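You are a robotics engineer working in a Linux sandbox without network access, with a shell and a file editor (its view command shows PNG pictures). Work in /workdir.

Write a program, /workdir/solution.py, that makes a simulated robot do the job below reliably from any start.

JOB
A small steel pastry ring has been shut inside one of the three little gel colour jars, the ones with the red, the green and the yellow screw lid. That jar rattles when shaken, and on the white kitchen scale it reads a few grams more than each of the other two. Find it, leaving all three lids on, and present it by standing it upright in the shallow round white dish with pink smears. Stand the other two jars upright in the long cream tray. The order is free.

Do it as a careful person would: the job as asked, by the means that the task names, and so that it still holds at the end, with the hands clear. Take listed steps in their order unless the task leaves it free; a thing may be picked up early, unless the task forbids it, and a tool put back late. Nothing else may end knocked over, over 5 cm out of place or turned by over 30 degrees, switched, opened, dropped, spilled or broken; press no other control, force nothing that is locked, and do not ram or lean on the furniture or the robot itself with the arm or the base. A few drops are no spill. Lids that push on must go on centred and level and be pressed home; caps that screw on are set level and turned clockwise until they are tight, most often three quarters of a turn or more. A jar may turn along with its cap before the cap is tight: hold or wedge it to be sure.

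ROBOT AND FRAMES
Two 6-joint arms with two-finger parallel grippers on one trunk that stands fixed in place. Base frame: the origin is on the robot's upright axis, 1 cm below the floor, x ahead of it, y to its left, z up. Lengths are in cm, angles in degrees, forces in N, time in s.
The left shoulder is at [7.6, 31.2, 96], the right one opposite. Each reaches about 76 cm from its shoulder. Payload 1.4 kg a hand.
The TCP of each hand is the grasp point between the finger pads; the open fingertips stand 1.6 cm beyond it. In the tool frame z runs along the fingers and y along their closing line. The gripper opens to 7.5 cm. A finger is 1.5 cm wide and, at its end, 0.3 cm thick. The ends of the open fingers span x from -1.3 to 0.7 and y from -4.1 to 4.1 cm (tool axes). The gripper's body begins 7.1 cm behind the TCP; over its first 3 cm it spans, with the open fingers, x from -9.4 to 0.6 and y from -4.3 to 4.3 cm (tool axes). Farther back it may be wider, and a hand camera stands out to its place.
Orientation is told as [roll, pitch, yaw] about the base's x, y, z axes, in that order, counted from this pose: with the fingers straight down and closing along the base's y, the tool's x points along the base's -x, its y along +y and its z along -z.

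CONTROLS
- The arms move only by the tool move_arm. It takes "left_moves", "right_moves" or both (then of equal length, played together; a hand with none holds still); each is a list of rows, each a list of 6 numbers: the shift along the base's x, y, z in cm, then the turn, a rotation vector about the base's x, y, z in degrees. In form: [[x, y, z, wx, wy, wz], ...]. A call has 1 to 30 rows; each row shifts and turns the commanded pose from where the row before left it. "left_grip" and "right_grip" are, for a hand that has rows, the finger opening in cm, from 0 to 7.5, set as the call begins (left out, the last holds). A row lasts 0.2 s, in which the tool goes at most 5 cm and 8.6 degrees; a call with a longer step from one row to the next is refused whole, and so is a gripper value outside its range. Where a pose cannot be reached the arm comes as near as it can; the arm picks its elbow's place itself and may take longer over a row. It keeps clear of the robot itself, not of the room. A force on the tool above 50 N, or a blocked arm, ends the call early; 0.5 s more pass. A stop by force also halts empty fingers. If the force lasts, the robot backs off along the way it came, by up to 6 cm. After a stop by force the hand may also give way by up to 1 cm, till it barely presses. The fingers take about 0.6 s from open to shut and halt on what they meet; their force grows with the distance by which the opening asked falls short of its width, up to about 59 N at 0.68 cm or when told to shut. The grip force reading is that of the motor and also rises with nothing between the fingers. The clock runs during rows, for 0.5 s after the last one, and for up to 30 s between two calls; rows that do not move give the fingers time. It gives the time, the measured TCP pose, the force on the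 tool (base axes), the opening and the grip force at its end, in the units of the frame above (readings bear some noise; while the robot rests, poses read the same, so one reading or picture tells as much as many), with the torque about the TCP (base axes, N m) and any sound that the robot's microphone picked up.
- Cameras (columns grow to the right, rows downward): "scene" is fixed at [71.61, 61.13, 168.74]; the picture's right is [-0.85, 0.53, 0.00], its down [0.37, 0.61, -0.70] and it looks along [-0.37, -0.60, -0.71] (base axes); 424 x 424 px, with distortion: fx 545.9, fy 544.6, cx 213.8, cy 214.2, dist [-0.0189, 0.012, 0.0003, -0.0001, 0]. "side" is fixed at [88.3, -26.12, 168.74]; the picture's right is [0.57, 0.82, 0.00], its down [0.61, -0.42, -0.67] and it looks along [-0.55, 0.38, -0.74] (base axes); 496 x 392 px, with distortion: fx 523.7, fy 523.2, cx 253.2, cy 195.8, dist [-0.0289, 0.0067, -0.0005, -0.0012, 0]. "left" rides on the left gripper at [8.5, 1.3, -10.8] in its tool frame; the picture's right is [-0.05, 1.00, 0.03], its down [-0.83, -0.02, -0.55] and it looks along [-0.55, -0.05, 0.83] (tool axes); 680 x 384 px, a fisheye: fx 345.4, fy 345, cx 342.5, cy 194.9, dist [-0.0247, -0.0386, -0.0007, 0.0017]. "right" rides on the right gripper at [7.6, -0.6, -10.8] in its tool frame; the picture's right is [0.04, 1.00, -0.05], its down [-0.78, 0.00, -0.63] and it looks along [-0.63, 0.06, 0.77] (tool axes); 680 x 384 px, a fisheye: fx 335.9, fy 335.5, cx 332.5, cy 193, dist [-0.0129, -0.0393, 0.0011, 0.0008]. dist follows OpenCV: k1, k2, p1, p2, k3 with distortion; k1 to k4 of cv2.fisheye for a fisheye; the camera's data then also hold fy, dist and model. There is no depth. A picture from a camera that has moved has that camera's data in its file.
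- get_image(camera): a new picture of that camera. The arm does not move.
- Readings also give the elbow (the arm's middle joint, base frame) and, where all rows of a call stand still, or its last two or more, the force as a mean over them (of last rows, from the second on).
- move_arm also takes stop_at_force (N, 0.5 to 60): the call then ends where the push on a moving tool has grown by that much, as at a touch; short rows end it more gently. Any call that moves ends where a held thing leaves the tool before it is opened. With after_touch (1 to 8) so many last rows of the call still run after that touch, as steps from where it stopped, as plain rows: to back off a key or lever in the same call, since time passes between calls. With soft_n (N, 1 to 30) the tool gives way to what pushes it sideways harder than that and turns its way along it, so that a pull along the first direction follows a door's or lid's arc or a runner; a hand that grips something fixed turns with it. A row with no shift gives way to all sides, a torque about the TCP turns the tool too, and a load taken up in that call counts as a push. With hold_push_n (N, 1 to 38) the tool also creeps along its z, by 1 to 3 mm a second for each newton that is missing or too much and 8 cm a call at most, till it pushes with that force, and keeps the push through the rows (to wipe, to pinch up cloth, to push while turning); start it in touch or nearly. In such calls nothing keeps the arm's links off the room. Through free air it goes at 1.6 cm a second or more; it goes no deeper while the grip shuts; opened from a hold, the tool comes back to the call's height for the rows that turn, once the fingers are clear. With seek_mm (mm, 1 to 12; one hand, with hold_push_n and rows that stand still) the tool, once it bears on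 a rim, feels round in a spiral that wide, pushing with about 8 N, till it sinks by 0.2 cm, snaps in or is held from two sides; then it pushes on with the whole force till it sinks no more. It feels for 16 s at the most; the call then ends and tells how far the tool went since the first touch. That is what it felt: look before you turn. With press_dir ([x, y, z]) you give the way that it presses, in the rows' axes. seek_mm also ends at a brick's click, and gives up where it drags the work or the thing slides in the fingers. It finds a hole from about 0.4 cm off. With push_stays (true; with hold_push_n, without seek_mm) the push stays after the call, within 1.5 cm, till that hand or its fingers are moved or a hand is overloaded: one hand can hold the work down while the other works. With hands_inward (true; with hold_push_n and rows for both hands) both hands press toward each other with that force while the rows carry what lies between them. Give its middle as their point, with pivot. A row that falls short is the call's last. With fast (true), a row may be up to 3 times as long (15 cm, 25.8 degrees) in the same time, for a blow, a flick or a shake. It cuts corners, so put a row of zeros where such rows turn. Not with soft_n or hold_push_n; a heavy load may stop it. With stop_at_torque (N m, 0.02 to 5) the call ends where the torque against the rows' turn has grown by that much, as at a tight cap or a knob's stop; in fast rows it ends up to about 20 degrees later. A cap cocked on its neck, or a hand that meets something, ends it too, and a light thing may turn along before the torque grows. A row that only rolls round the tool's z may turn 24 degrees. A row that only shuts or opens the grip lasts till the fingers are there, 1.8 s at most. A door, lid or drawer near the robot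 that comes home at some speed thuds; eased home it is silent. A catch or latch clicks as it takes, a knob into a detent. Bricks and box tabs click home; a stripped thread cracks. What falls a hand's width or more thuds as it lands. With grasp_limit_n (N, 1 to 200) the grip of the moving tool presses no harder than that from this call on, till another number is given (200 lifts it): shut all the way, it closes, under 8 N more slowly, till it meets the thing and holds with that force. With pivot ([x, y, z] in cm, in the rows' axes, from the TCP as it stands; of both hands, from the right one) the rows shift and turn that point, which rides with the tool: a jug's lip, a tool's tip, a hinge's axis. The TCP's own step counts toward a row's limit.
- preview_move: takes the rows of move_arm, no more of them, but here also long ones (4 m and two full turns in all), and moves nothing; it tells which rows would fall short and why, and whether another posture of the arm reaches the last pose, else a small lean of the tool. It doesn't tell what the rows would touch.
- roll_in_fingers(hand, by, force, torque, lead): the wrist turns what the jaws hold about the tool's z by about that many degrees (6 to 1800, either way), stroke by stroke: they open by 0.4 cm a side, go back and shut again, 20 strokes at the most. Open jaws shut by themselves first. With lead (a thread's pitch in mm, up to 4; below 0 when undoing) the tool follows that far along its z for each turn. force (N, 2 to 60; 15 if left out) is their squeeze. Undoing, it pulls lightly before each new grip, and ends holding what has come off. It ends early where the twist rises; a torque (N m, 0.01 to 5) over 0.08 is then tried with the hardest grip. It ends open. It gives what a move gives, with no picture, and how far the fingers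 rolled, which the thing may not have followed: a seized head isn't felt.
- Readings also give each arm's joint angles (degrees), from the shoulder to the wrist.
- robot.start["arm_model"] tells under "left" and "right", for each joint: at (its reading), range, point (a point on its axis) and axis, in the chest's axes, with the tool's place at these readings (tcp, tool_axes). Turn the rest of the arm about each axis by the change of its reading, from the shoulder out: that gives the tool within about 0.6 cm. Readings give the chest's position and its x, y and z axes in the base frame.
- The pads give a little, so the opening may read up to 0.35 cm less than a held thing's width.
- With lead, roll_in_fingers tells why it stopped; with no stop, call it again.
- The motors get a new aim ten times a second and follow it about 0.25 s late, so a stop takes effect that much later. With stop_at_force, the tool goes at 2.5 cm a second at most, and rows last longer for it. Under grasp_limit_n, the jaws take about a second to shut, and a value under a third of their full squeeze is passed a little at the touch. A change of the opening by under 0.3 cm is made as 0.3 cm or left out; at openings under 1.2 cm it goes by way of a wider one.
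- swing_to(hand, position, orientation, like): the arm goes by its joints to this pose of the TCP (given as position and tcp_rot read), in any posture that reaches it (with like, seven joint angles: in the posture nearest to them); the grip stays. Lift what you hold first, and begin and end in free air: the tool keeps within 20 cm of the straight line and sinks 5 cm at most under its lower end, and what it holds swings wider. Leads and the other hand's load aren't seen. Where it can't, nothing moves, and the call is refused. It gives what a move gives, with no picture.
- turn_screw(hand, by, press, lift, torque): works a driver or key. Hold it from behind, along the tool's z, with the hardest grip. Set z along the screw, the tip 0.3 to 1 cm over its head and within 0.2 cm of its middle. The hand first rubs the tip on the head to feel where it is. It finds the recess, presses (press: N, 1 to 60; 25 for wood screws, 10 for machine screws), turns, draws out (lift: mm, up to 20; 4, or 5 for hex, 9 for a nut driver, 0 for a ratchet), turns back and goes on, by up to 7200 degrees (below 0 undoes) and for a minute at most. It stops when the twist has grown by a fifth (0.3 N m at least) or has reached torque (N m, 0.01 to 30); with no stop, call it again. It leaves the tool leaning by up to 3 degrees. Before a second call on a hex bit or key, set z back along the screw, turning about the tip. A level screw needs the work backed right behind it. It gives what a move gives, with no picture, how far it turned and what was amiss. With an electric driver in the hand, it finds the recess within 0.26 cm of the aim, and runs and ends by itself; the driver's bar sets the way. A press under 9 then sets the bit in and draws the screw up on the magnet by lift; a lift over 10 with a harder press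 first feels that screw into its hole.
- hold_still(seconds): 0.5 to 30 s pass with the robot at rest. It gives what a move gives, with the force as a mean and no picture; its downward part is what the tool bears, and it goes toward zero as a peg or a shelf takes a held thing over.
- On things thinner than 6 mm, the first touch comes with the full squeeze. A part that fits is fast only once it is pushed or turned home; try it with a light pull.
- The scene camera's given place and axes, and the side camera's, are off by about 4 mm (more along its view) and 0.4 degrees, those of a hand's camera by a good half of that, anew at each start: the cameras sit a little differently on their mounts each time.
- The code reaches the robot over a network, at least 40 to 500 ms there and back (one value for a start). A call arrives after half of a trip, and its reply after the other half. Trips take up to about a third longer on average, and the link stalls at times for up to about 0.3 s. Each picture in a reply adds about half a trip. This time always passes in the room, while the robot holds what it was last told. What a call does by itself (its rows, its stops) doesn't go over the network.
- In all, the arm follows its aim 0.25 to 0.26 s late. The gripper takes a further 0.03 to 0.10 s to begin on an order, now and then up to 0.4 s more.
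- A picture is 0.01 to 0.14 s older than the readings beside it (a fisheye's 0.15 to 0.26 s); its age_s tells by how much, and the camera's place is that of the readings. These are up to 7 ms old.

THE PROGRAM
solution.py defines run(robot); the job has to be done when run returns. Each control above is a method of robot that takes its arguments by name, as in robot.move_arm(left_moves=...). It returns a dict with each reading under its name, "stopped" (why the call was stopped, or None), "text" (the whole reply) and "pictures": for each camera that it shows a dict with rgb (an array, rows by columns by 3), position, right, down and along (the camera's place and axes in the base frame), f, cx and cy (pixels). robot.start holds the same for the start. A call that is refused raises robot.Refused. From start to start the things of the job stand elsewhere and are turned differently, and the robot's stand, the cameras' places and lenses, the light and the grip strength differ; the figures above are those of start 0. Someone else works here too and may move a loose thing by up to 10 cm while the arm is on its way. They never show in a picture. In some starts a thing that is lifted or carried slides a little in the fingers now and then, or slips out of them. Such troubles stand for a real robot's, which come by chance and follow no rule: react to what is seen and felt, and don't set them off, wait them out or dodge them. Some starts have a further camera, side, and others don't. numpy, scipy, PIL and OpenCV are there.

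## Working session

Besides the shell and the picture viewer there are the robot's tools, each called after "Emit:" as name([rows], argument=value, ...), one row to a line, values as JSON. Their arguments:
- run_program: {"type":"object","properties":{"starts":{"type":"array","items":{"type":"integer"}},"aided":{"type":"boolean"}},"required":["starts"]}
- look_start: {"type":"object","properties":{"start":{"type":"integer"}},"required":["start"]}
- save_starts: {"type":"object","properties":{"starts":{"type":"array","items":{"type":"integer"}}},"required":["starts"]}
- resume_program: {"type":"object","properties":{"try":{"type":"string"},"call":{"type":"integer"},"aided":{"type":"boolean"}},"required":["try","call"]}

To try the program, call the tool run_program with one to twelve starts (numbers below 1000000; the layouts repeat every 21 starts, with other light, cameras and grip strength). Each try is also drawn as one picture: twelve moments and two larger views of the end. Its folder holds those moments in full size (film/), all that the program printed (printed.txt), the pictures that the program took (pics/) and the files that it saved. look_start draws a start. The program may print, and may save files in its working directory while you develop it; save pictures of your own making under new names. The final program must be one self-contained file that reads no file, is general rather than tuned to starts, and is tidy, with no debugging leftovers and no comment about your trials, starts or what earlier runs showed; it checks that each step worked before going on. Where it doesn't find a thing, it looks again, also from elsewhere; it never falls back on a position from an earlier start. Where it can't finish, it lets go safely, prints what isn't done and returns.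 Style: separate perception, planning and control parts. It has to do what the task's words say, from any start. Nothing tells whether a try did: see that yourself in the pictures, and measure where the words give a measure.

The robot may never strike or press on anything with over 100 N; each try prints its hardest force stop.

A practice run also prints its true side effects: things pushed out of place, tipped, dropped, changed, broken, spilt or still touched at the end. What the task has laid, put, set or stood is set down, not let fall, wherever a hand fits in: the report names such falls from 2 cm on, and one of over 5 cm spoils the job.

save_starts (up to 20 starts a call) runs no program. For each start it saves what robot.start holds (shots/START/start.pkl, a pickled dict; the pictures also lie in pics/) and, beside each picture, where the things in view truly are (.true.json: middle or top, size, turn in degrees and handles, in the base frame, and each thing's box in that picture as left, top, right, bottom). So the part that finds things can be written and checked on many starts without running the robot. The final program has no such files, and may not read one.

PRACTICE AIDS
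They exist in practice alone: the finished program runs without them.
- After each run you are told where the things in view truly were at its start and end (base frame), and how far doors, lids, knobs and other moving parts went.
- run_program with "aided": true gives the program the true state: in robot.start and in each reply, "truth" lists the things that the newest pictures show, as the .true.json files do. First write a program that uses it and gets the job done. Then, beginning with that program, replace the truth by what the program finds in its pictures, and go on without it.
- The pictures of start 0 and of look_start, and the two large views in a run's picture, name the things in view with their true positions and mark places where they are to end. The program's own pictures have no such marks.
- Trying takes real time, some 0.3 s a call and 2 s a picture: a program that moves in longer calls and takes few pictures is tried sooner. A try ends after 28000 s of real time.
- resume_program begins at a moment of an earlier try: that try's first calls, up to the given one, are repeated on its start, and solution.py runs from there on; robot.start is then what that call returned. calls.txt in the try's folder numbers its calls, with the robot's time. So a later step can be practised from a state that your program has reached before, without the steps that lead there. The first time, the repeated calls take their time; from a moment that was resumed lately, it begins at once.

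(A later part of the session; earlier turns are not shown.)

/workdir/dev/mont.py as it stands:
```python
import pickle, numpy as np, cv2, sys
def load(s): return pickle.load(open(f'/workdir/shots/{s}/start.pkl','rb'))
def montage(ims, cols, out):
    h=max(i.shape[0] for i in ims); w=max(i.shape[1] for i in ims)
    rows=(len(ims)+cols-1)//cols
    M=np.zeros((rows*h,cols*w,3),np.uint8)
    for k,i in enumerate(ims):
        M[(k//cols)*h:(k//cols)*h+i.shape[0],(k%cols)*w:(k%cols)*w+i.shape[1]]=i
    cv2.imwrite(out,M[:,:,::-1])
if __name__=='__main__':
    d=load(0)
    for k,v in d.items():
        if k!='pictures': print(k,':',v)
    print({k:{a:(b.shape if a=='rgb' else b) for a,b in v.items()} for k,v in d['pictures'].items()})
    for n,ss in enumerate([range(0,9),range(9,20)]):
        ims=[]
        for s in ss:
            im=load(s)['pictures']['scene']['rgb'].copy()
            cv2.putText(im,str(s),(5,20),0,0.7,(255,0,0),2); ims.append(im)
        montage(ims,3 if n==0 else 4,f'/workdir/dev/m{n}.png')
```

View /workdir/dev/m0.png

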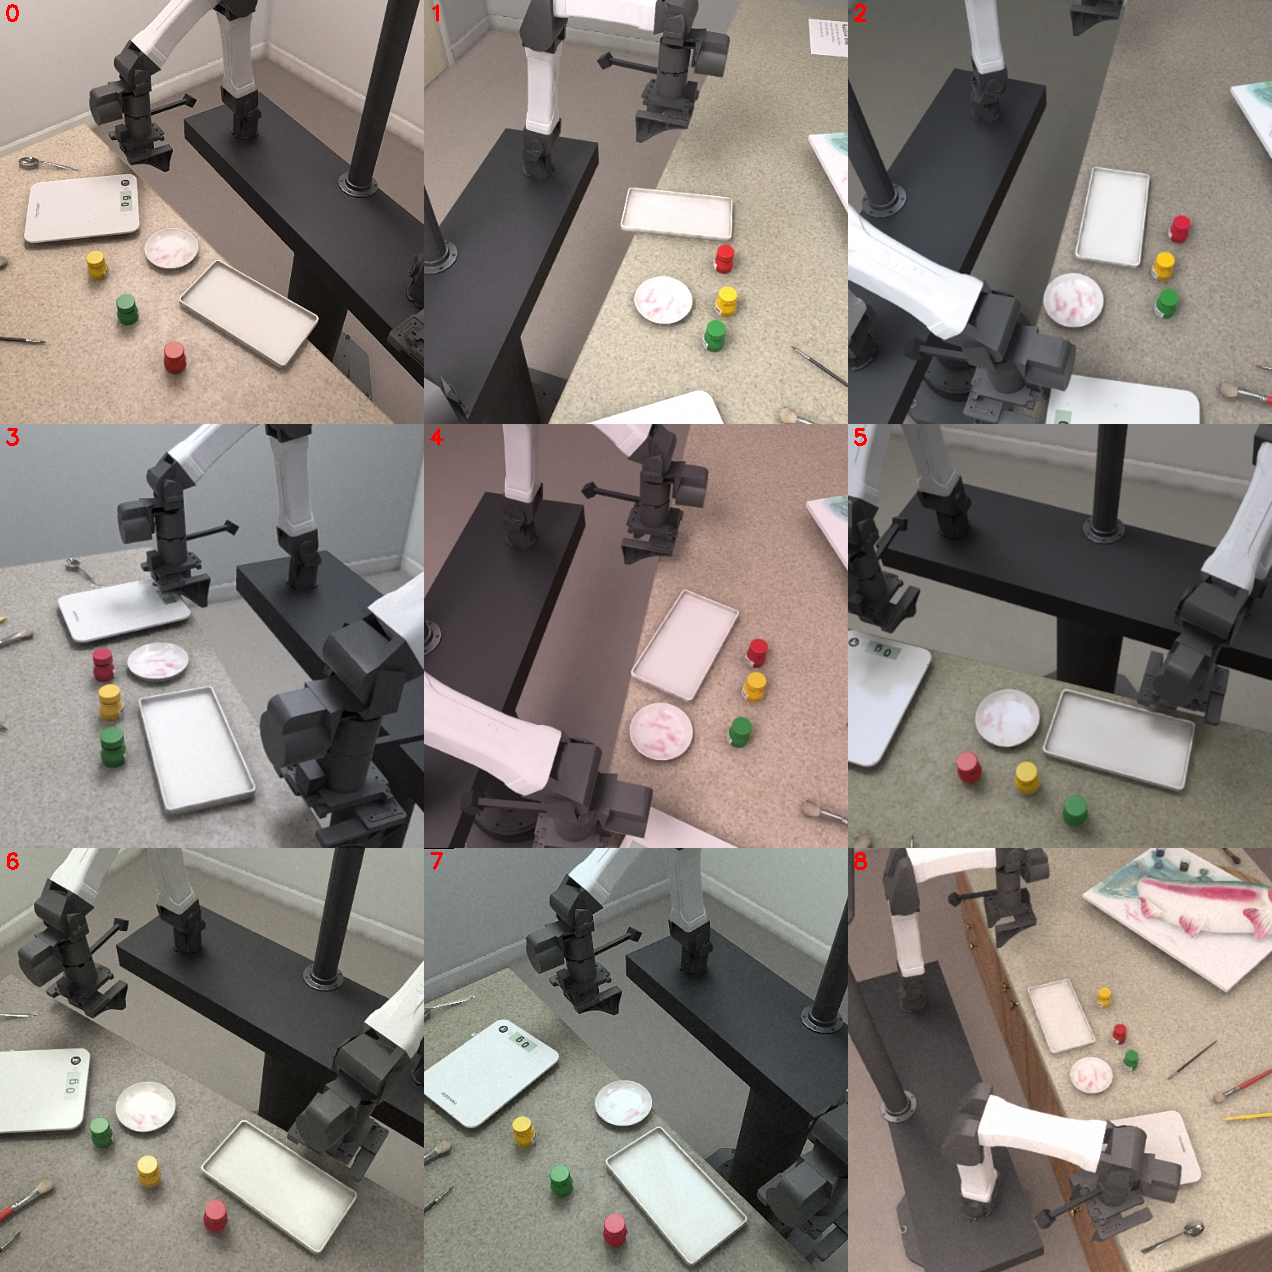

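View /workdir/dev/m1.png

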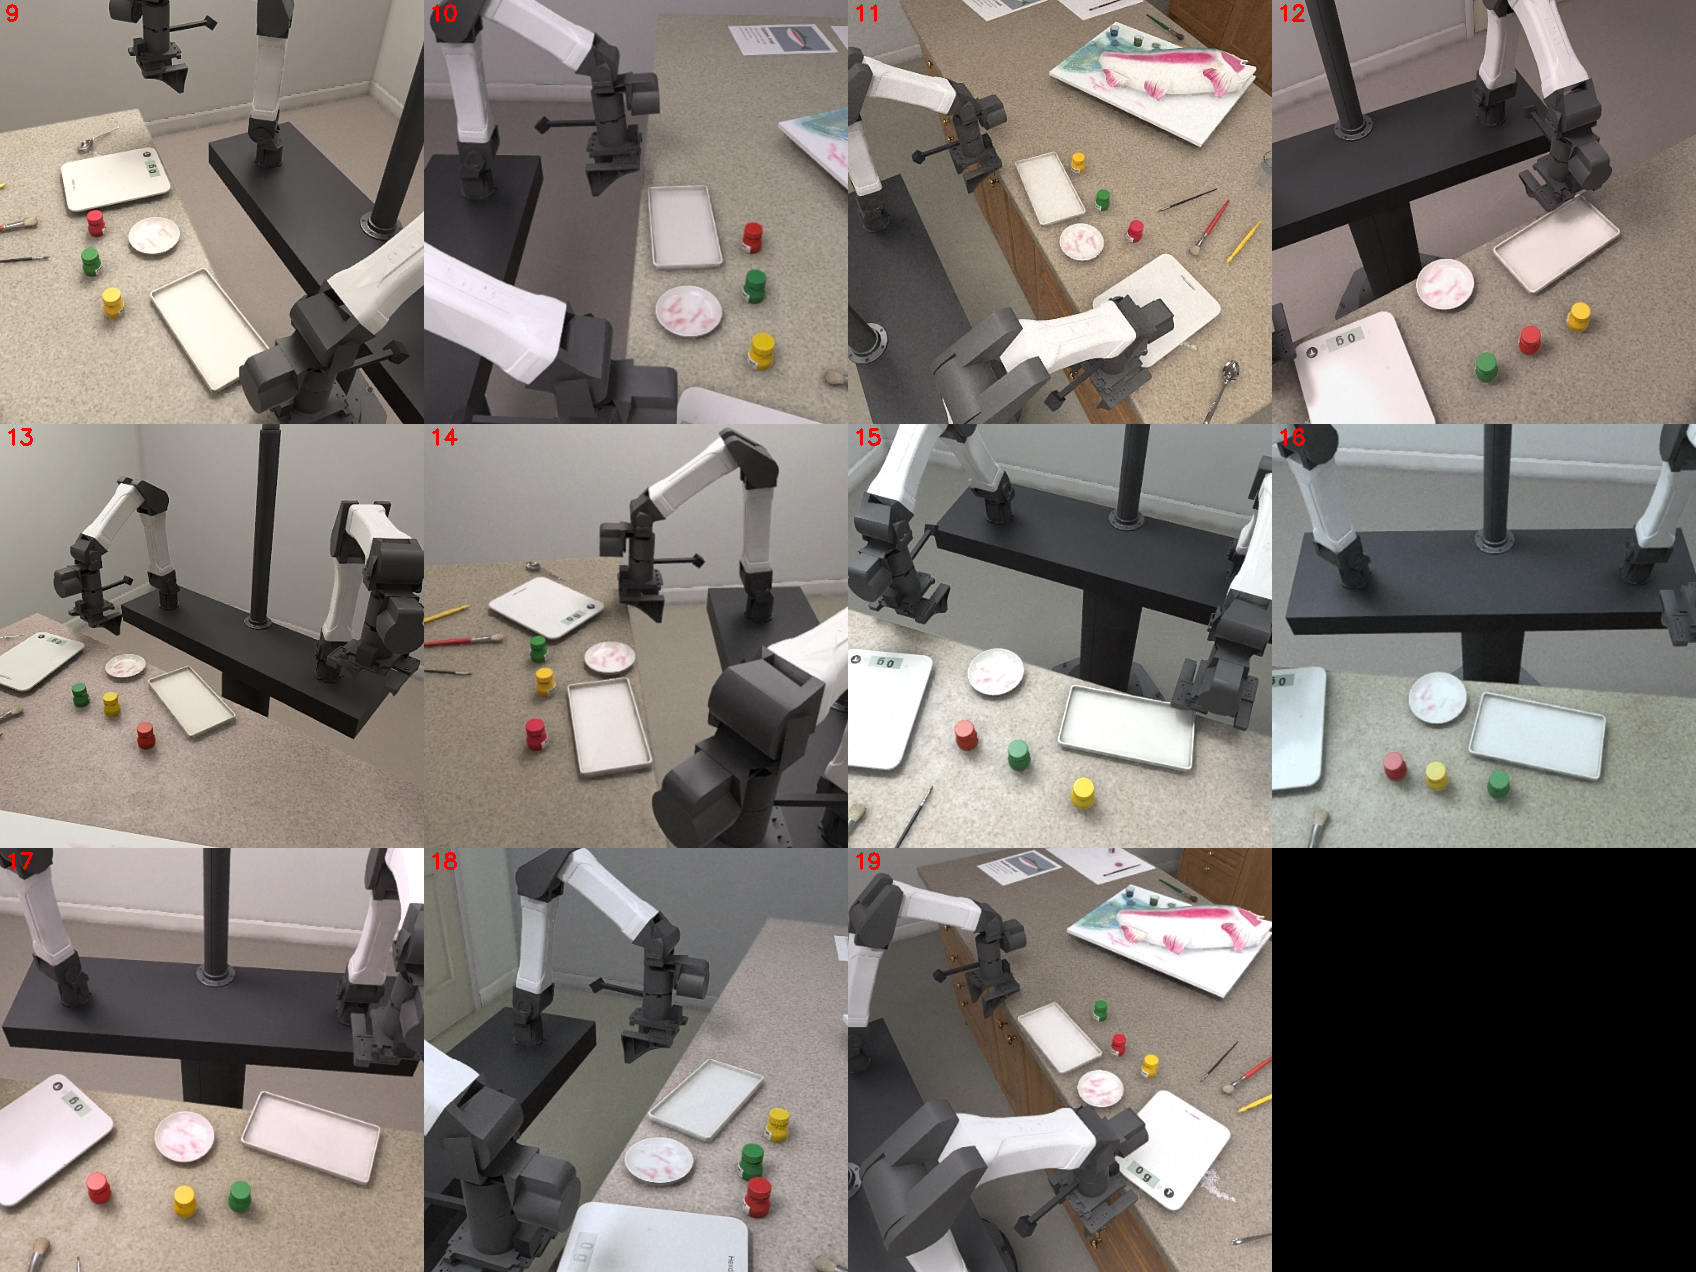

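```bash
cd /workdir; cat > dev/tab.py <<'E'
import json,glob,sys
from mont import *
def truth(s):
    out=[]
    for f in sorted(glob.glob(f'/workdir/shots/{s}/pics/*.true.json')):
        for t in json.load(open(f))['things']:
            t={k:v for k,v in t.items() if k!='box'}
            if t not in out: out.append(t)
    return out
if __name__=='__main__':
  for s in range(0,25):
    d=load(s)
    print('==',s,list(d['pictures']),'L',d['left_position'],'R',d['right_position'], 'cam',d['pictures']['scene']['position'],d['pictures']['scene']['rgb'].shape, d['pictures']['side']['position'])
    o=[]
    for t in truth(s):
        if t['name'] in('gel color jar','mixing dish','pot tray','kitchen scale') and 'centre' in t:
            o.append(f"{t['name'].split()[-1]} {t['centre']} {t['size'] if t['name']!='kitchen scale' else ''} {t['yaw'] if 'jar' not in t['name'] else ''}")
    print('  ','; '.join(sorted(o)))
E
cd dev; python3 tab.py
```

```text
== 0 ['scene', 'right', 'left', 'side'] L [23.69, 46.3, 103.42] R [30.41, -29.93, 88.38] cam [ 71.61  61.13 168.74] (424, 424, 3) [ 88.3  -26.12 168.74]
   dish [42.9, -0.6, 91.7] [10.0, 9.8, 1.4] -155.0; jar [53.8, 20.4, 93.1] [3.6, 3.6, 4.2] ; jar [56.2, 8.4, 93.1] [3.6, 3.6, 4.2] ; jar [56.6, -3.1, 93.1] [3.6, 3.6, 4.2] ; scale [52.7, -19.4, 91.9]  -114.0; tray [38.5, 18.3, 91.7] [21.5, 11.5, 1.4] 111.0
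== 1 ['scene', 'right', 'left', 'side'] L [30.79, 29.72, 103.31] R [23.68, -46.33, 103.43] cam [ 50.49 -60.6  171.03] (424, 424, 3) [ 88.05 -13.09 171.03]
   dish [41.9, -3.0, 91.0] [10.0, 9.8, 1.4] 74.0; jar [51.0, 7.8, 92.4] [3.6, 3.6, 4.2] ; jar [51.6, -8.8, 92.4] [3.6, 3.6, 4.2] ; jar [52.5, -1.6, 92.4] [3.6, 3.6, 4.2] ; scale [46.9, -30.7, 91.2]  -58.0; tray [40.4, 18.7, 91.0] [21.5, 11.5, 1.4] -174.0
== 2 ['scene', 'right', 'left', 'side'] L [23.82, 46.08, 103.34] R [30.18, -30.31, 88.43] cam [ 47.81 -51.71 167.57] (424, 424, 3) [ 66.98  60.68 167.59]
   dish [38.6, -13.0, 89.9] [10.0, 9.8, 1.4] 110.0; jar [52.0, -3.2, 91.2] [3.6, 3.6, 4.2] ; jar [53.5, 5.4, 91.2] [3.6, 3.6, 4.2] ; jar [53.7, -10.1, 91.2] [3.6, 3.6, 4.2] ; scale [51.0, -32.8, 90.0]  -82.0; tray [41.3, 6.4, 89.8] [21.5, 11.5, 1.4] -85.0
== 3 ['scene', 'right', 'left', 'side'] L [30.49, 30.04, 88.77] R [30.78, -29.91, 88.46] cam [ 62.57  65.96 145.64] (424, 424, 3) [ 88.96 -17.53 166.95]
   dish [45.3, -7.3, 89.9] [10.0, 9.8, 1.4] -21.0; jar [54.1, -7.7, 91.3] [3.6, 3.6, 4.2] ; jar [54.9, 1.8, 91.3] [3.6, 3.6, 4.2] ; jar [56.5, 10.7, 91.3] [3.6, 3.6, 4.2] ; scale [46.9, -25.7, 90.1]  -87.0; tray [46.0, 12.3, 89.9] [21.5, 11.5, 1.4] -95.0
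== 4 ['scene', 'right', 'left', 'side'] L [30.59, 30.03, 88.44] R [30.83, -30.25, 88.5] cam [ 48.39 -50.28 168.54] (424, 424, 3) [101.07  39.03 195.73]
   dish [44.2, -11.5, 90.0] [10.0, 9.8, 1.4] 172.0; jar [56.3, -9.8, 91.4] [3.6, 3.6, 4.2] ; jar [57.8, 5.8, 91.4] [3.6, 3.6, 4.2] ; jar [57.9, -1.1, 91.4] [3.6, 3.6, 4.2] ; scale [52.1, -34.5, 90.2]  -104.0; tray [45.6, 6.6, 90.0] [21.5, 11.5, 1.4] 73.0
== 5 ['scene', 'right', 'left', 'side'] L [29.57, 24.65, 88.86] R [30.59, -29.83, 88.43] cam [ 82.83  22.01 170.01] (424, 424, 3) [ 44.63 -48.49 170.52]
   dish [46.3, 0.2, 90.9] [10.0, 9.8, 1.4] 14.0; jar [54.8, 7.0, 92.3] [3.6, 3.6, 4.2] ; jar [56.3, -1.6, 92.3] [3.6, 3.6, 4.2] ; jar [57.0, 15.2, 92.3] [3.6, 3.6, 4.2] ; scale [50.9, -23.7, 91.1]  -86.0; tray [43.4, 17.6, 90.9] [21.5, 11.5, 1.4] -86.0
== 6 ['scene', 'right', 'left', 'side'] L [29.46, 24.52, 88.85] R [30.8, -30.0, 88.48] cam [ 78.65  37.56 167.77] (424, 424, 3) [ 97.3  -25.54 157.34]
   dish [46.9, -3.7, 91.0] [10.0, 9.8, 1.4] -91.0; jar [54.7, 17.8, 92.4] [3.6, 3.6, 4.2] ; jar [55.4, -5.1, 92.4] [3.6, 3.6, 4.2] ; jar [55.6, 5.5, 92.4] [3.6, 3.6, 4.2] ; scale [57.8, -22.3, 91.2]  -138.0; tray [44.2, 21.4, 91.0] [21.5, 11.5, 1.4] 91.0
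== 7 ['scene', 'right', 'left', 'side'] L [30.56, 30.23, 88.57] R [30.68, -30.21, 88.47] cam [ 75.74  45.07 164.78] (424, 424, 3) [  6.87 -43.97 164.79]
   dish [44.3, -3.6, 89.9] [10.0, 9.8, 1.4] -2.0; jar [59.0, 15.5, 91.2] [3.6, 3.6, 4.2] ; jar [61.2, 3.9, 91.2] [3.6, 3.6, 4.2] ; jar [61.6, -7.6, 91.2] [3.6, 3.6, 4.2] ; scale [60.1, -24.4, 90.0]  -75.0; tray [47.7, 14.9, 89.8] [21.5, 11.5, 1.4] -89.0
== 8 ['scene', 'right', 'left', 'side'] L [30.62, 30.03, 103.31] R [23.77, -46.14, 103.4] cam [  6.38 -73.91 203.54] (424, 424, 3) [ 70.06  27.31 175.51]
   dish [40.2, -11.9, 91.7] [10.0, 9.8, 1.4] 68.0; jar [50.2, -12.1, 93.1] [3.6, 3.6, 4.2] ; jar [50.9, -4.1, 93.1] [3.6, 3.6, 4.2] ; jar [52.1, 7.7, 93.1] [3.6, 3.6, 4.2] ; scale [42.4, -33.9, 91.9]  -101.0; tray [40.1, 7.6, 91.7] [21.5, 11.5, 1.4] -94.0
== 9 ['scene', 'right', 'left', 'side'] L [30.61, 29.78, 88.48] R [23.64, -46.4, 103.43] cam [ 59.96  54.   161.66] (424, 424, 3) [ 37.08 -84.09 152.67]
   dish [41.7, -13.1, 90.1] [10.0, 9.8, 1.4] 101.0; jar [51.3, -19.8, 91.4] [3.6, 3.6, 4.2] ; jar [53.7, 0.1, 91.4] [3.6, 3.6, 4.2] ; jar [54.7, -10.3, 91.4] [3.6, 3.6, 4.2] ; scale [43.6, -33.3, 90.2]  -96.0; tray [40.4, 9.9, 90.0] [21.5, 11.5, 1.4] 97.0
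== 10 ['scene', 'right', 'left', 'side'] L [30.18, 30.03, 89.45] R [30.67, -30.16, 88.45] cam [ 42.32 -63.33 156.39] (424, 424, 3) [ 99.23   0.96 161.65]
   dish [47.2, -4.8, 89.7] [10.0, 9.8, 1.4] 51.0; jar [57.0, -13.1, 91.1] [3.6, 3.6, 4.2] ; jar [57.5, -0.7, 91.1] [3.6, 3.6, 4.2] ; jar [58.5, 10.6, 91.1] [3.6, 3.6, 4.2] ; scale [54.1, -29.5, 89.9]  -109.0; tray [46.8, 15.7, 89.7] [21.5, 11.5, 1.4] -86.0
== 11 ['scene', 'right', 'left', 'side'] L [30.47, 30.11, 88.55] R [30.74, -30.04, 88.45] cam [ 15.05 -44.47 170.48] (424, 424, 3) [ 66.5   43.33 170.48]
   dish [46.0, -3.4, 91.3] [10.0, 9.8, 1.4] -111.0; jar [56.2, 3.7, 92.7] [3.6, 3.6, 4.2] ; jar [57.5, 16.9, 92.7] [3.6, 3.6, 4.2] ; jar [57.7, -7.5, 92.7] [3.6, 3.6, 4.2] ; scale [50.9, -24.4, 91.5]  -85.0; tray [47.5, 14.6, 91.3] [21.5, 11.5, 1.4] 80.0
== 12 ['scene', 'right', 'left', 'side'] L [30.75, 30.23, 88.56] R [39.75, -29.69, 88.53] cam [ 88.58 -10.56 171.37] (424, 424, 3) [ 78.37  48.77 162.39]
   dish [44.6, 2.7, 89.9] [10.0, 9.8, 1.4] 113.0; jar [60.3, 20.0, 91.3] [3.6, 3.6, 4.2] ; jar [60.4, 10.8, 91.3] [3.6, 3.6, 4.2] ; jar [61.5, 2.6, 91.3] [3.6, 3.6, 4.2] ; scale [56.2, -16.1, 90.1]  -90.0; tray [45.1, 24.7, 89.9] [21.5, 11.5, 1.4] -78.0
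== 13 ['scene', 'right', 'left', 'side'] L [23.64, 46.25, 103.44] R [30.22, -30.23, 88.42] cam [ 89.19  62.57 151.01] (424, 424, 3) [ 89.36 -44.33 151.  ]
   dish [41.4, -8.3, 89.8] [10.0, 9.8, 1.4] -173.0; jar [53.3, 2.0, 91.2] [3.6, 3.6, 4.2] ; jar [54.5, 14.8, 91.2] [3.6, 3.6, 4.2] ; jar [56.0, -5.8, 91.2] [3.6, 3.6, 4.2] ; scale [55.3, -28.4, 90.0]  -73.0; tray [39.7, 12.4, 89.8] [21.5, 11.5, 1.4] 73.0
== 14 ['scene', 'right', 'left', 'side'] L [23.71, 46.23, 103.46] R [30.48, -30.02, 88.41] cam [ 38.7   79.55 158.89] (424, 424, 3) [ 60.17 -57.58 158.88]
   dish [41.4, -6.9, 91.5] [10.0, 9.8, 1.4] 84.0; jar [53.2, 1.7, 92.8] [3.6, 3.6, 4.2] ; jar [53.3, 14.9, 92.8] [3.6, 3.6, 4.2] ; jar [55.5, -8.4, 92.8] [3.6, 3.6, 4.2] ; scale [55.8, -25.9, 91.6]  -131.0; tray [41.8, 11.1, 91.4] [21.5, 11.5, 1.4] 100.0
== 15 ['scene', 'right', 'left', 'side'] L [39.67, 29.88, 88.5] R [39.77, -29.72, 88.45] cam [ 96.72  23.27 167.92] (424, 424, 3) [ 31.17 -49.69 167.92]
   dish [52.4, -7.2, 91.6] [10.0, 9.8, 1.4] 156.0; jar [65.9, -5.6, 93.0] [3.6, 3.6, 4.2] ; jar [65.9, 3.7, 93.0] [3.6, 3.6, 4.2] ; jar [67.9, 15.2, 93.0] [3.6, 3.6, 4.2] ; scale [66.7, -23.9, 91.8]  -75.0; tray [53.9, 17.9, 91.6] [21.5, 11.5, 1.4] 99.0
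== 16 ['scene', 'right', 'left', 'side'] L [30.59, 30.2, 103.35] R [23.66, -46.26, 103.38] cam [ 83.21  -5.24 175.48] (424, 424, 3) [ 12.11  34.99 175.49]
   dish [38.1, -11.5, 90.6] [10.0, 9.8, 1.4] 147.0; jar [50.8, -17.9, 92.0] [3.6, 3.6, 4.2] ; jar [52.6, -11.3, 92.0] [3.6, 3.6, 4.2] ; jar [54.1, -1.6, 92.0] [3.6, 3.6, 4.2] ; scale [43.2, -39.0, 90.8]  -85.0; tray [45.3, 5.4, 90.6] [21.5, 11.5, 1.4] -104.0
== 17 ['scene', 'right', 'left', 'side'] L [30.57, 30.24, 103.33] R [23.69, -46.33, 103.46] cam [ 92.25   8.98 170.19] (424, 424, 3) [ -5.64 -80.52 195.76]
   dish [42.4, -0.9, 90.0] [10.0, 9.8, 1.4] -117.0; jar [53.1, 9.1, 91.4] [3.6, 3.6, 4.2] ; jar [53.8, -12.8, 91.4] [3.6, 3.6, 4.2] ; jar [54.7, 0.8, 91.4] [3.6, 3.6, 4.2] ; scale [44.8, -25.9, 90.2]  -129.0; tray [39.9, 20.3, 90.0] [21.5, 11.5, 1.4] -106.0
== 18 ['scene', 'right', 'left', 'side'] L [30.73, 29.99, 88.54] R [30.65, -29.79, 88.46] cam [ 65.63 -67.83 147.89] (424, 424, 3) [ 71.24  55.23 160.34]
   dish [47.1, -5.7, 91.5] [10.0, 9.8, 1.4] 155.0; jar [60.2, -3.2, 92.8] [3.6, 3.6, 4.2] ; jar [62.1, -9.9, 92.8] [3.6, 3.6, 4.2] ; jar [62.6, 6.8, 92.8] [3.6, 3.6, 4.2] ; scale [52.2, -23.9, 91.6]  -80.0; tray [50.2, 13.1, 91.4] [21.5, 11.5, 1.4] -105.0
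== 19 ['scene', 'right', 'left', 'side'] L [39.85, 30.28, 88.63] R [30.47, -29.98, 88.42] cam [ 13.9  -51.59 161.97] (424, 424, 3) [ 31.73  57.7  161.97]
   dish [50.2, -10.4, 90.1] [10.0, 9.8, 1.4] -22.0; jar [60.6, -2.9, 91.5] [3.6, 3.6, 4.2] ; jar [62.6, -11.8, 91.5] [3.6, 3.6, 4.2] ; jar [64.0, 9.0, 91.5] [3.6, 3.6, 4.2] ; scale [53.2, -28.7, 90.3]  -74.0; tray [50.9, 8.2, 90.1] [21.5, 11.5, 1.4] 90.0
== 20 ['scene', 'right', 'left', 'side'] L [30.55, 30.25, 88.75] R [29.89, -24.65, 88.41] cam [  6.02 -36.56 166.5 ] (424, 424, 3) [ 63.05  51.33 167.1 ]
   dish [47.0, -10.1, 91.3] [10.0, 9.8, 1.4] 77.0; jar [58.3, -12.9, 92.6] [3.6, 3.6, 4.2] ; jar [60.3, -5.9, 92.6] [3.6, 3.6, 4.2] ; jar [62.9, 7.8, 92.6] [3.6, 3.6, 4.2] ; scale [49.5, -31.0, 91.4]  -41.0; tray [49.3, 18.8, 91.2] [21.5, 11.5, 1.4] -90.0
== 21 ['scene', 'right', 'left', 'side'] L [23.85, 46.13, 103.38] R [30.39, -29.91, 88.37] cam [ 64.68 -91.55 171.96] (424, 424, 3) [  2.97 -50.48 162.59]
   dish [42.9, -0.6, 91.7] [10.0, 9.8, 1.4] -155.0; jar [53.8, 20.4, 93.1] [3.6, 3.6, 4.2] ; jar [56.2, 8.4, 93.1] [3.6, 3.6, 4.2] ; jar [56.6, -3.1, 93.1] [3.6, 3.6, 4.2] ; scale [52.7, -19.4, 91.9]  -114.0; tray [38.5, 18.3, 91.7] [21.5, 11.5, 1.4] 111.0
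== 22 ['scene', 'right', 'left', 'side'] L [30.8, 29.97, 103.34] R [23.68, -46.31, 103.45] cam [  5.66 -90.05 189.23] (424, 424, 3) [ 88.36  18.02 165.11]
   dish [41.9, -3.0, 91.0] [10.0, 9.8, 1.4] 74.0; jar [51.0, 7.8, 92.4] [3.6, 3.6, 4.2] ; jar [51.6, -8.8, 92.4] [3.6, 3.6, 4.2] ; jar [52.5, -1.6, 92.4] [3.6, 3.6, 4.2] ; scale [46.9, -30.7, 91.2]  -58.0; tray [40.4, 18.7, 91.0] [21.5, 11.5, 1.4] -174.0
== 23 ['scene', 'right', 'left', 'side'] L [23.72, 46.18, 103.41] R [30.23, -30.02, 88.49] cam [ 20.81 -40.86 176.27] (424, 424, 3) [ 99.61  46.5  149.2 ]
   dish [38.6, -13.0, 89.9] [10.0, 9.8, 1.4] 110.0; jar [52.0, -3.2, 91.2] [3.6, 3.6, 4.2] ; jar [53.5, 5.4, 91.2] [3.6, 3.6, 4.2] ; jar [53.7, -10.1, 91.2] [3.6, 3.6, 4.2] ; scale [51.0, -32.8, 90.0]  -82.0; tray [41.3, 6.4, 89.8] [21.5, 11.5, 1.4] -85.0
== 24 ['scene', 'right', 'left', 'side'] L [30.54, 29.98, 88.75] R [30.74, -29.95, 88.48] cam [ 66.34 -85.24 179.32] (424, 424, 3) [ 45.24  67.34 149.46]
   dish [45.3, -7.3, 89.9] [10.0, 9.8, 1.4] -21.0; jar [54.1, -7.7, 91.3] [3.6, 3.6, 4.2] ; jar [54.9, 1.8, 91.3] [3.6, 3.6, 4.2] ; jar [56.5, 10.7, 91.3] [3.6, 3.6, 4.2] ; scale [46.9, -25.7, 90.1]  -87.0; tray [46.0, 12.3, 89.9] [21.5, 11.5, 1.4] -95.0
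```

```bash
cd /workdir/dev; cat > kin.py <<'E'
import numpy as np
from scipy.spatial.transform import Rotation as Rot
from scipy.optimize import least_squares
from mont import *
from tab import truth
R0=np.diag([-1.,1,-1])
def rpy(r): return Rot.from_euler('xyz',r,degrees=True).as_matrix()@R0
if __name__=='__main__':
    sizes=set()
    for s in range(40):
        d=load(s); o=[]
        for h in('left','right'):
            R=rpy(d[h+'_tcp_rot']);c=d['pictures'][h]
            o+= [np.round(R.T@(c['position']-d[h+'_position']),1), np.round(R.T@c['along'],2), c['f'], c['rgb'].shape[:2]]
        if s<14: print(s,*o,d['pictures']['scene']['f'],list(d['pictures'])[3:])
        for t in truth(s):
            if 'size' in t: sizes.add((t['name'],tuple(t['size'])))
    for x in sorted(sizes): print(x)
    ims=[]
    for s,c,box in [(14,'scene',(160,70,300,210)),(3,'scene',(110,40,250,190)),(10,'scene',(100,50,250,200)),(18,'scene',(160,80,300,220)),(18,'scene',(280,250,400,380)),(10,'scene',(230,210,390,380))]:
        im=load(s)['pictures'][c]['rgb'][box[1]:box[3],box[0]:box[2]]
        ims.append(cv2.resize(im,None,fx=3,fy=3,interpolation=cv2.INTER_CUBIC))
    montage(ims,3,'m0.png')
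E
python3 kin.py
```

```text
0 [  8.5   1.3 -10.8] [-0.55 -0.05  0.83] 345.4 (384, 680) [  7.5  -0.7 -10.9] [-0.63  0.06  0.77] 335.9 (384, 680) 545.9 ['side']
1 [  8.5   0.3 -11. ] [-0.55 -0.07  0.83] 322.8 (384, 680) [  8.5  -1.  -11.1] [-0.62  0.1   0.78] 328.3 (384, 680) 562.5 ['side']
2 [  7.8   0.8 -10.7] [-0.63 -0.12  0.77] 342.5 (384, 680) [  8.6  -1.2 -11.2] [-0.57  0.08  0.82] 336.6 (384, 680) 515.4 ['side']
3 [  8.5   0.3 -10.9] [-0.55 -0.06  0.83] 352.3 (384, 680) [  8.2  -0.9 -11.2] [-0.58  0.07  0.81] 347.5 (384, 680) 556.9 ['side']
4 [  8.1   1.3 -10.6] [-0.62 -0.07  0.78] 339.4 (384, 680) [  8.2  -0.8 -11. ] [-0.62  0.13  0.78] 323.9 (384, 680) 542.3 ['side']
5 [  8.3   0.9 -10.9] [-0.62 -0.1   0.78] 352.1 (384, 680) [  8.   -0.9 -11.3] [-0.61  0.07  0.79] 339.1 (384, 680) 568.1 ['side']
6 [  7.9   0.8 -10.7] [-0.58 -0.07  0.81] 316.2 (384, 680) [  8.3  -0.7 -10.8] [-0.54  0.01  0.84] 353.1 (384, 680) 541.4 ['side']
7 [  8.5   0.5 -10.7] [-0.57 -0.11  0.82] 353.7 (384, 680) [  8.5  -0.3 -11.2] [-0.61  0.05  0.79] 319.0 (384, 680) 535.4 ['side']
8 [  8.1   1.  -10.8] [-0.67 -0.1   0.74] 345.3 (384, 680) [  8.1  -1.3 -11.1] [-0.63  0.07  0.77] 353.5 (384, 680) 556.9 ['side']
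9 [  8.6   0.5 -10.6] [-0.62 -0.03  0.78] 332.9 (384, 680) [  8.3  -0.6 -10.7] [-0.66  0.13  0.74] 360.2 (384, 680) 500.3 ['side']
10 [  7.8   0.6 -10.8] [-0.64 -0.05  0.76] 347.7 (384, 680) [  7.7  -0.5 -11.1] [-0.56  0.08  0.83] 361.6 (384, 680) 579.5 ['side']
11 [  8.    1.1 -10.6] [-0.56 -0.02  0.83] 326.8 (384, 680) [  8.8  -0.5 -11.3] [-0.62  0.06  0.79] 343.6 (384, 680) 413.7 ['side']
12 [  8.    0.5 -11. ] [-0.67 -0.03  0.75] 353.1 (384, 680) [  7.9  -1.1 -10.7] [-0.54  0.03  0.84] 362.9 (384, 680) 535.3 ['side']
13 [  8.3   1.2 -10.8] [-0.66 -0.05  0.75] 352.4 (384, 680) [  8.3  -1.  -10.8] [-0.59  0.06  0.81] 334.6 (384, 680) 401.6 ['side']
('bag of sugar', (9.1, 6.4, 13.8))
('gel color jar', (3.6, 3.6, 4.2))
('jar lid', (3.0, 3.0, 1.1))
('kitchen scale', (17.0, 22.0, 1.8))
('mixing dish', (10.0, 9.8, 1.4))
('pot tray', (20.0, 10.0))
('pot tray', (21.5, 11.5, 1.4))
('teaspoon', (14.0, 2.9, 1.4))
('wide brush', (2.5, 1.4, 20.0))
```

View /workdir/dev/m0.png

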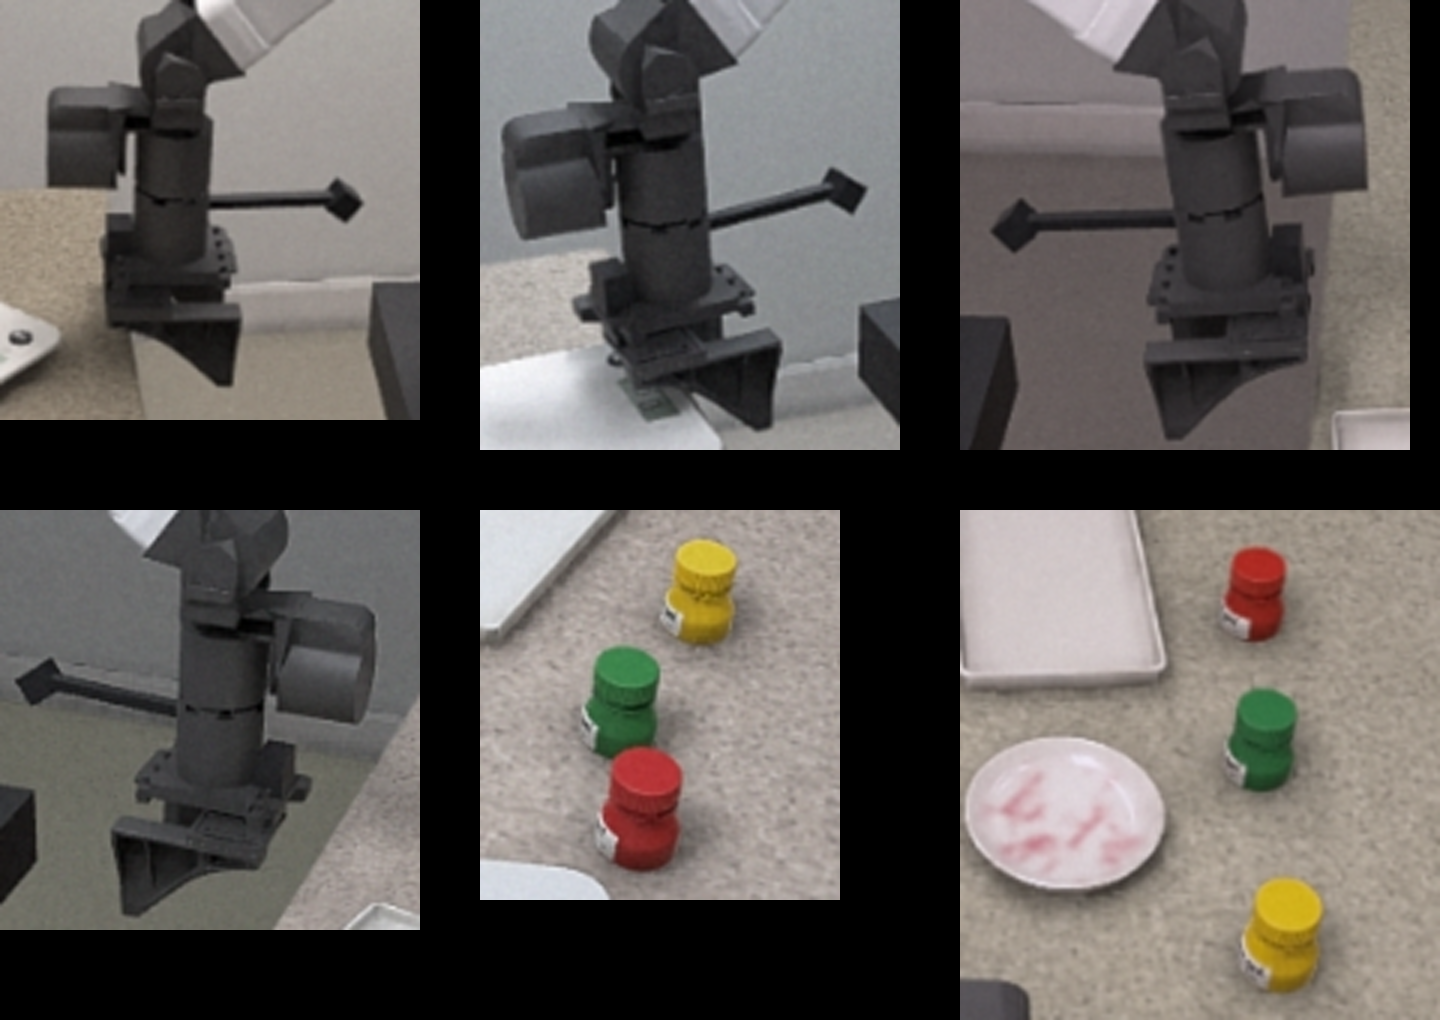

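```bash
cd /workdir; cat > solution.py <<'E'
import numpy as np, pickle
from scipy.spatial.transform import Rotation as Rot
R0=np.diag([-1.,1,-1])
def rpy(r): return Rot.from_euler('xyz',r,degrees=True).as_matrix()@R0
def tool(az,pitch): return Rot.from_euler('ZY',[az,-pitch],degrees=True).as_matrix()@R0
LOG=[]
class Arm:
    def __init__(s,robot,h):
        s.r=robot;s.h=h;s.last=robot.start
        s.p=np.array(robot.start[h+'_position']);s.R=rpy(robot.start[h+'_tcp_rot'])
        s.base=np.array([6,30 if h=='left' else -30])
    def go(s,p,R=None,grip=None,step=3,tag='',**kw):
        R=s.R if R is None else R
        p=np.array(p,float);d=p-s.p;w=Rot.from_matrix(R@s.R.T).as_rotvec(degrees=True)
        n=int(max(1,np.ceil(np.linalg.norm(d)/step),np.ceil(np.linalg.norm(w)/7)))
        s.rows([list(np.r_[d,w]/n)]*n,grip,**kw)
        s.p=p;s.R=R
        r=s.last;h=s.h
        print(tag,h,'t',r['t'],'cmd',p.round(2),'err',(np.array(r[h+'_position'])-p).round(2),Rot.from_matrix(rpy(r[h+'_tcp_rot'])@R.T).as_rotvec(degrees=True).round(1),'F',r[h+'_force'],'open',r[h+'_opening'],r[h+'_gripper_force'],r['stopped'],list(r['pictures']))
        return r
    def rows(s,rows,grip=None,**kw):
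        kw[s.h+'_moves']=[[float(x) for x in r] for r in rows]
        if grip is not None: kw[s.h+'_grip']=grip
        s.last=s.r.move_arm(**kw); LOG.append(('move',s.last)); return s.last
def pic(robot,c,tag=''):
    r=robot.get_image(camera=c);LOG.append((tag,r))
    print('  pic',c,tag,[(t['centre'],t['tilt']) for t in r.get('truth',[]) if t['name']=='gel color jar'])
    return r
def run(robot):
  try:
    T=robot.start['truth'];print(T)
    jars=[]
    for t in T:
        if t['name']=='gel color jar' and t['centre'] not in jars: jars.append(t['centre'])
    L=Arm(robot,'left');Rr=Arm(robot,'right')
    r=Rr.go(Rr.p+[0,0,16]);print(r['text']);print(list(r))
    first=True
    for j in sorted(jars,key=lambda j:-j[1]):
        j=np.array(j);a=L if j[1]>0 else Rr
        if a is Rr: L.go([30,35,106],tool(0,0))
        d=j[:2]-a.base;az=np.degrees(np.arctan2(d[1],d[0]));u=np.r_[d/np.linalg.norm(d),0]
        R=tool(az,35)
        a.go(j+[0,0,12]-10*u,tool(az,15));r=pic(robot,a.h,'high')
        if first: print(r['text'],list(r))
        a.go(j+[0,0,6]-4*u,R);pic(robot,a.h,'pre')
        a.go(j+[0,0,3.5]-2*u,R);pic(robot,a.h,'pre2')
        a.go(j+[0,0,1.2],R,step=1);pic(robot,a.h,'at');pic(robot,'scene','at')
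        r=a.go(a.p,grip=0,grasp_limit_n=25)
        r=a.go(a.p+[0,0,3],step=1);pic(robot,a.h,'held')
        for amp,fast in((1.5,False),(3,False),(3,True),(6,True)):
            r=a.rows([[0,0,amp,0,0,0],[0,0,-amp,0,0,0]]*3,fast=fast)
            print('shake',amp,fast,{k:v for k,v in r.items() if k not in robot.start},r['text'].split('\n')[-1][:200])
        if first: print(r['text'])
        first=False
        pic(robot,a.h,'held2')
        for k in range(8): a.go(a.p+[0,0,-0.5])
        pic(robot,a.h,'down')
        a.go(a.p,grip=7.5)
        a.go(a.p+[0,0,8]-4*u)
  finally:
    pickle.dump(LOG,open('log.pkl','wb'))
E
```

```text
(no output)
```

Emit:
run_program(starts=[0], aided=true)

```text
start 0: the program ran to its end; ended at 99 s after 86 calls; force stops 0; side effects: none; picture: runs/003_start0/film.png
truly, at the start (base frame, cm): gel color jar middle [53.8, 20.4, 93.1], turned -72.0 degrees; pot tray top [38.5, 18.3, 91.3], turned 111.0 degrees; gel color jar middle [56.6, -3.1, 93.1], turned -100.0 degrees; gel color jar middle [56.2, 8.4, 93.1], turned -71.0 degrees; mixing dish middle [42.9, -0.6, 91.7], turned -155.0 degrees; kitchen scale tare button middle [42.7, -21.0, 92.9], slid to -0.0 (shut 0.0, open 0.2); kitchen scale middle [52.7, -19.4, 91.9], turned -114.0 degrees; teaspoon middle [53.8, -36.7, 91.7], turned -41.0 degrees; pot tray middle [38.5, 18.3, 91.7], turned 111.0 degrees; top supply cabinet drawer middle [61.1, -13.9, 78.1], slid to 0.0 (shut 0.0, open 47.5); jar lid middle [56.6, -3.1, 95.0], turned -100.0 degrees; jar lid middle [53.8, 20.4, 95.0], turned -72.0 degrees; second supply cabinet drawer middle [61.1, -13.9, 63.9], slid to 0.0 (shut 0.0, open 47.5)
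truly, at the end (base frame, cm): gel color jar middle [54.4, 20.1, 93.1], turned -74.0 degrees; pot tray top [38.5, 18.3, 91.3], turned 111.0 degrees; gel color jar middle [56.6, -3.1, 93.1], turned -100.0 degrees; gel color jar middle [57.3, 9.4, 93.1], turned -69.0 degrees; mixing dish middle [42.9, -0.6, 91.7], turned -155.0 degrees; jar lid middle [56.6, -3.1, 95.0], turned -100.0 degrees; kitchen scale middle [53.1, -22.1, 91.9], turned -114.0 degrees; kitchen scale tare button middle [43.0, -23.7, 92.9], slid to -0.0 (shut 0.0, open 0.2); jar lid middle [57.3, 9.4, 95.0], turned -69.0 degrees; pot tray middle [38.5, 18.3, 91.7], turned 111.0 degrees; jar lid middle [54.4, 20.1, 95.0], turned -74.0 degrees; teaspoon middle [53.8, -36.7, 91.7], turned -41.0 degrees; wide brush middle [79.5, -11.9, 91.6], turned 108.0 degrees; fine brush middle [76.9, 0.5, 91.2], turned 53.0 degrees; modelling tool middle [77.7, -21.2, 91.5], turned 90.0 degrees
truly, parts that move: kitchen scale tare button slides from 0 (shut) to 2 (open) mm: -0 at the start, -0 to -0 on the way, -0 at the end; top supply cabinet drawer slides from 0 (shut) to 475 (open) mm: 0 at the start, 0 to 0 on the way, 0 at the end; second supply cabinet drawer slides from 0 (shut) to 475 (open) mm: 0 at the start, 0 to 0 on the way, 0 at the end
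[ 1.9  3.  -6.6] F [-5.7, -2.3, 1.3] open 7.5 0.0 None []
  pic right at [([54.4, 20.1, 93.1], 0), ([56.6, -3.1, 93.1], 0), ([57.3, 9.4, 93.1], 0)]
  pic scene at [([54.4, 20.1, 93.1], 0), ([56.6, -3.1, 93.1], 0), ([57.3, 9.4, 93.1], 0)]
 right t 79.4 cmd [56.6 -3.1 94.3] err [-4.5  -5.94 -0.62] [ 2.   3.4 -6.6] F [-4.3, -2.2, 0.6] open 0.0 3.6 None []
 right t 80.7 cmd [56.6 -3.1 97.3] err [-4.75 -6.1  -1.52] [ 1.4  4.4 -6.7] F [-4.1, -2.0, -2.5] open 0.0 3.6 None []
  pic right held [([54.4, 20.1, 93.1], 0), ([56.6, -3.1, 93.1], 0), ([57.3, 9.4, 93.1], 0)]
shake 1.5 False {"right joints allow a turn about the tool's z of": [110.0, -120.0]} chest axes: [[1.0, 0.0, 0.0], [0.0, 1.0, 0.0], [0.0, 0.0, 1.0]]
shake 3 False {"right joints allow a turn about the tool's z of": [110.0, -120.0]} chest axes: [[1.0, 0.0, 0.0], [0.0, 1.0, 0.0], [0.0, 0.0, 1.0]]
shake 3 True {"right joints allow a turn about the tool's z of": [110.0, -120.0]} chest axes: [[1.0, 0.0, 0.0], [0.0, 1.0, 0.0], [0.0, 0.0, 1.0]]
shake 6 True {"right joints allow a turn about the tool's z of": [110.0, -120.0]} chest axes: [[1.0, 0.0, 0.0], [0.0, 1.0, 0.0], [0.0, 0.0, 1.0]]
  pic right held2 [([54.4, 20.1, 93.1], 0), ([56.6, -3.1, 93.1], 0), ([57.3, 9.4, 93.1], 0)]
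 right t 89.8 cmd [56.6 -3.1 96.8] err [-4.83 -5.84 -1.31] [ 1.6  4.4 -6.4] F [4.6, 2.4, 2.5] open 0.0 3.1 None []
 right t 90.7 cmd [56.6 -3.1 96.3] err [-4.91 -5.9  -1.34] [ 1.5  4.6 -6.5] F [3.5, 1.3, 1.7] open 0.0 3.2 None []
 right t 91.6 cmd [56.6 -3.1 95.8] err [-4.9  -5.88 -1.19] [ 1.5  4.5 -6.6] F [0.7, 0.7, 1.6] open 0.0 3.2 None []
 right t 92.5 cmd [56.6 -3.1 95.3] err [-4.77 -5.88 -0.98] [ 1.7  4.2 -6.5] F [-0.9, -0.9, 3.3] open 0.0 3.3 None []
 right t 93.5 cmd [56.6 -3.1 94.8] err [-4.74 -5.85 -0.86] [ 1.8  4.1 -6.5] F [0.0, 0.5, 2.6] open 0.0 2.8 None []
 right t 94.3 cmd [56.6 -3.1 94.3] err [-4.75 -5.85 -0.77] [ 1.8  4.1 -6.5] F [-0.3, 1.1, 2.4] open 0.0 3.1 None []
 right t 95.3 cmd [56.6 -3.1 93.8] err [-4.56 -5.79 -0.55] [ 2.1  3.5 -6.6] F [0.7, 0.1, 2.6] open 0.0 3.0 None []
 right t 96.2 cmd [56.6 -3.1 93.3] err [-4.4  -5.72 -0.27] [ 2.4  3.1 -6.5] F [1.2, 1.6, 1.2] open 0.0 3.3 None []
  pic right down [([54.4, 20.1, 93.1], 0), ([56.6, -3.1, 93.1], 0), ([57.3, 9.4, 93.1], 0)]
 right t 97.8 cmd [56.6 -3.1 93.3] err [-4.16 -4.9   0.02] [ 4.   2.3 -5.6] F [1.6, 2.6, 3.5] open 7.47 0.0 None []
 right t 99.1 cmd [ 53.07  -4.98 101.3 ] err [-4.83 -5.72 -2.12] [ 1.8  5.4 -6.5] F [-0.3, 0.1, -2.8] open 7.5 0.2 None []
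```

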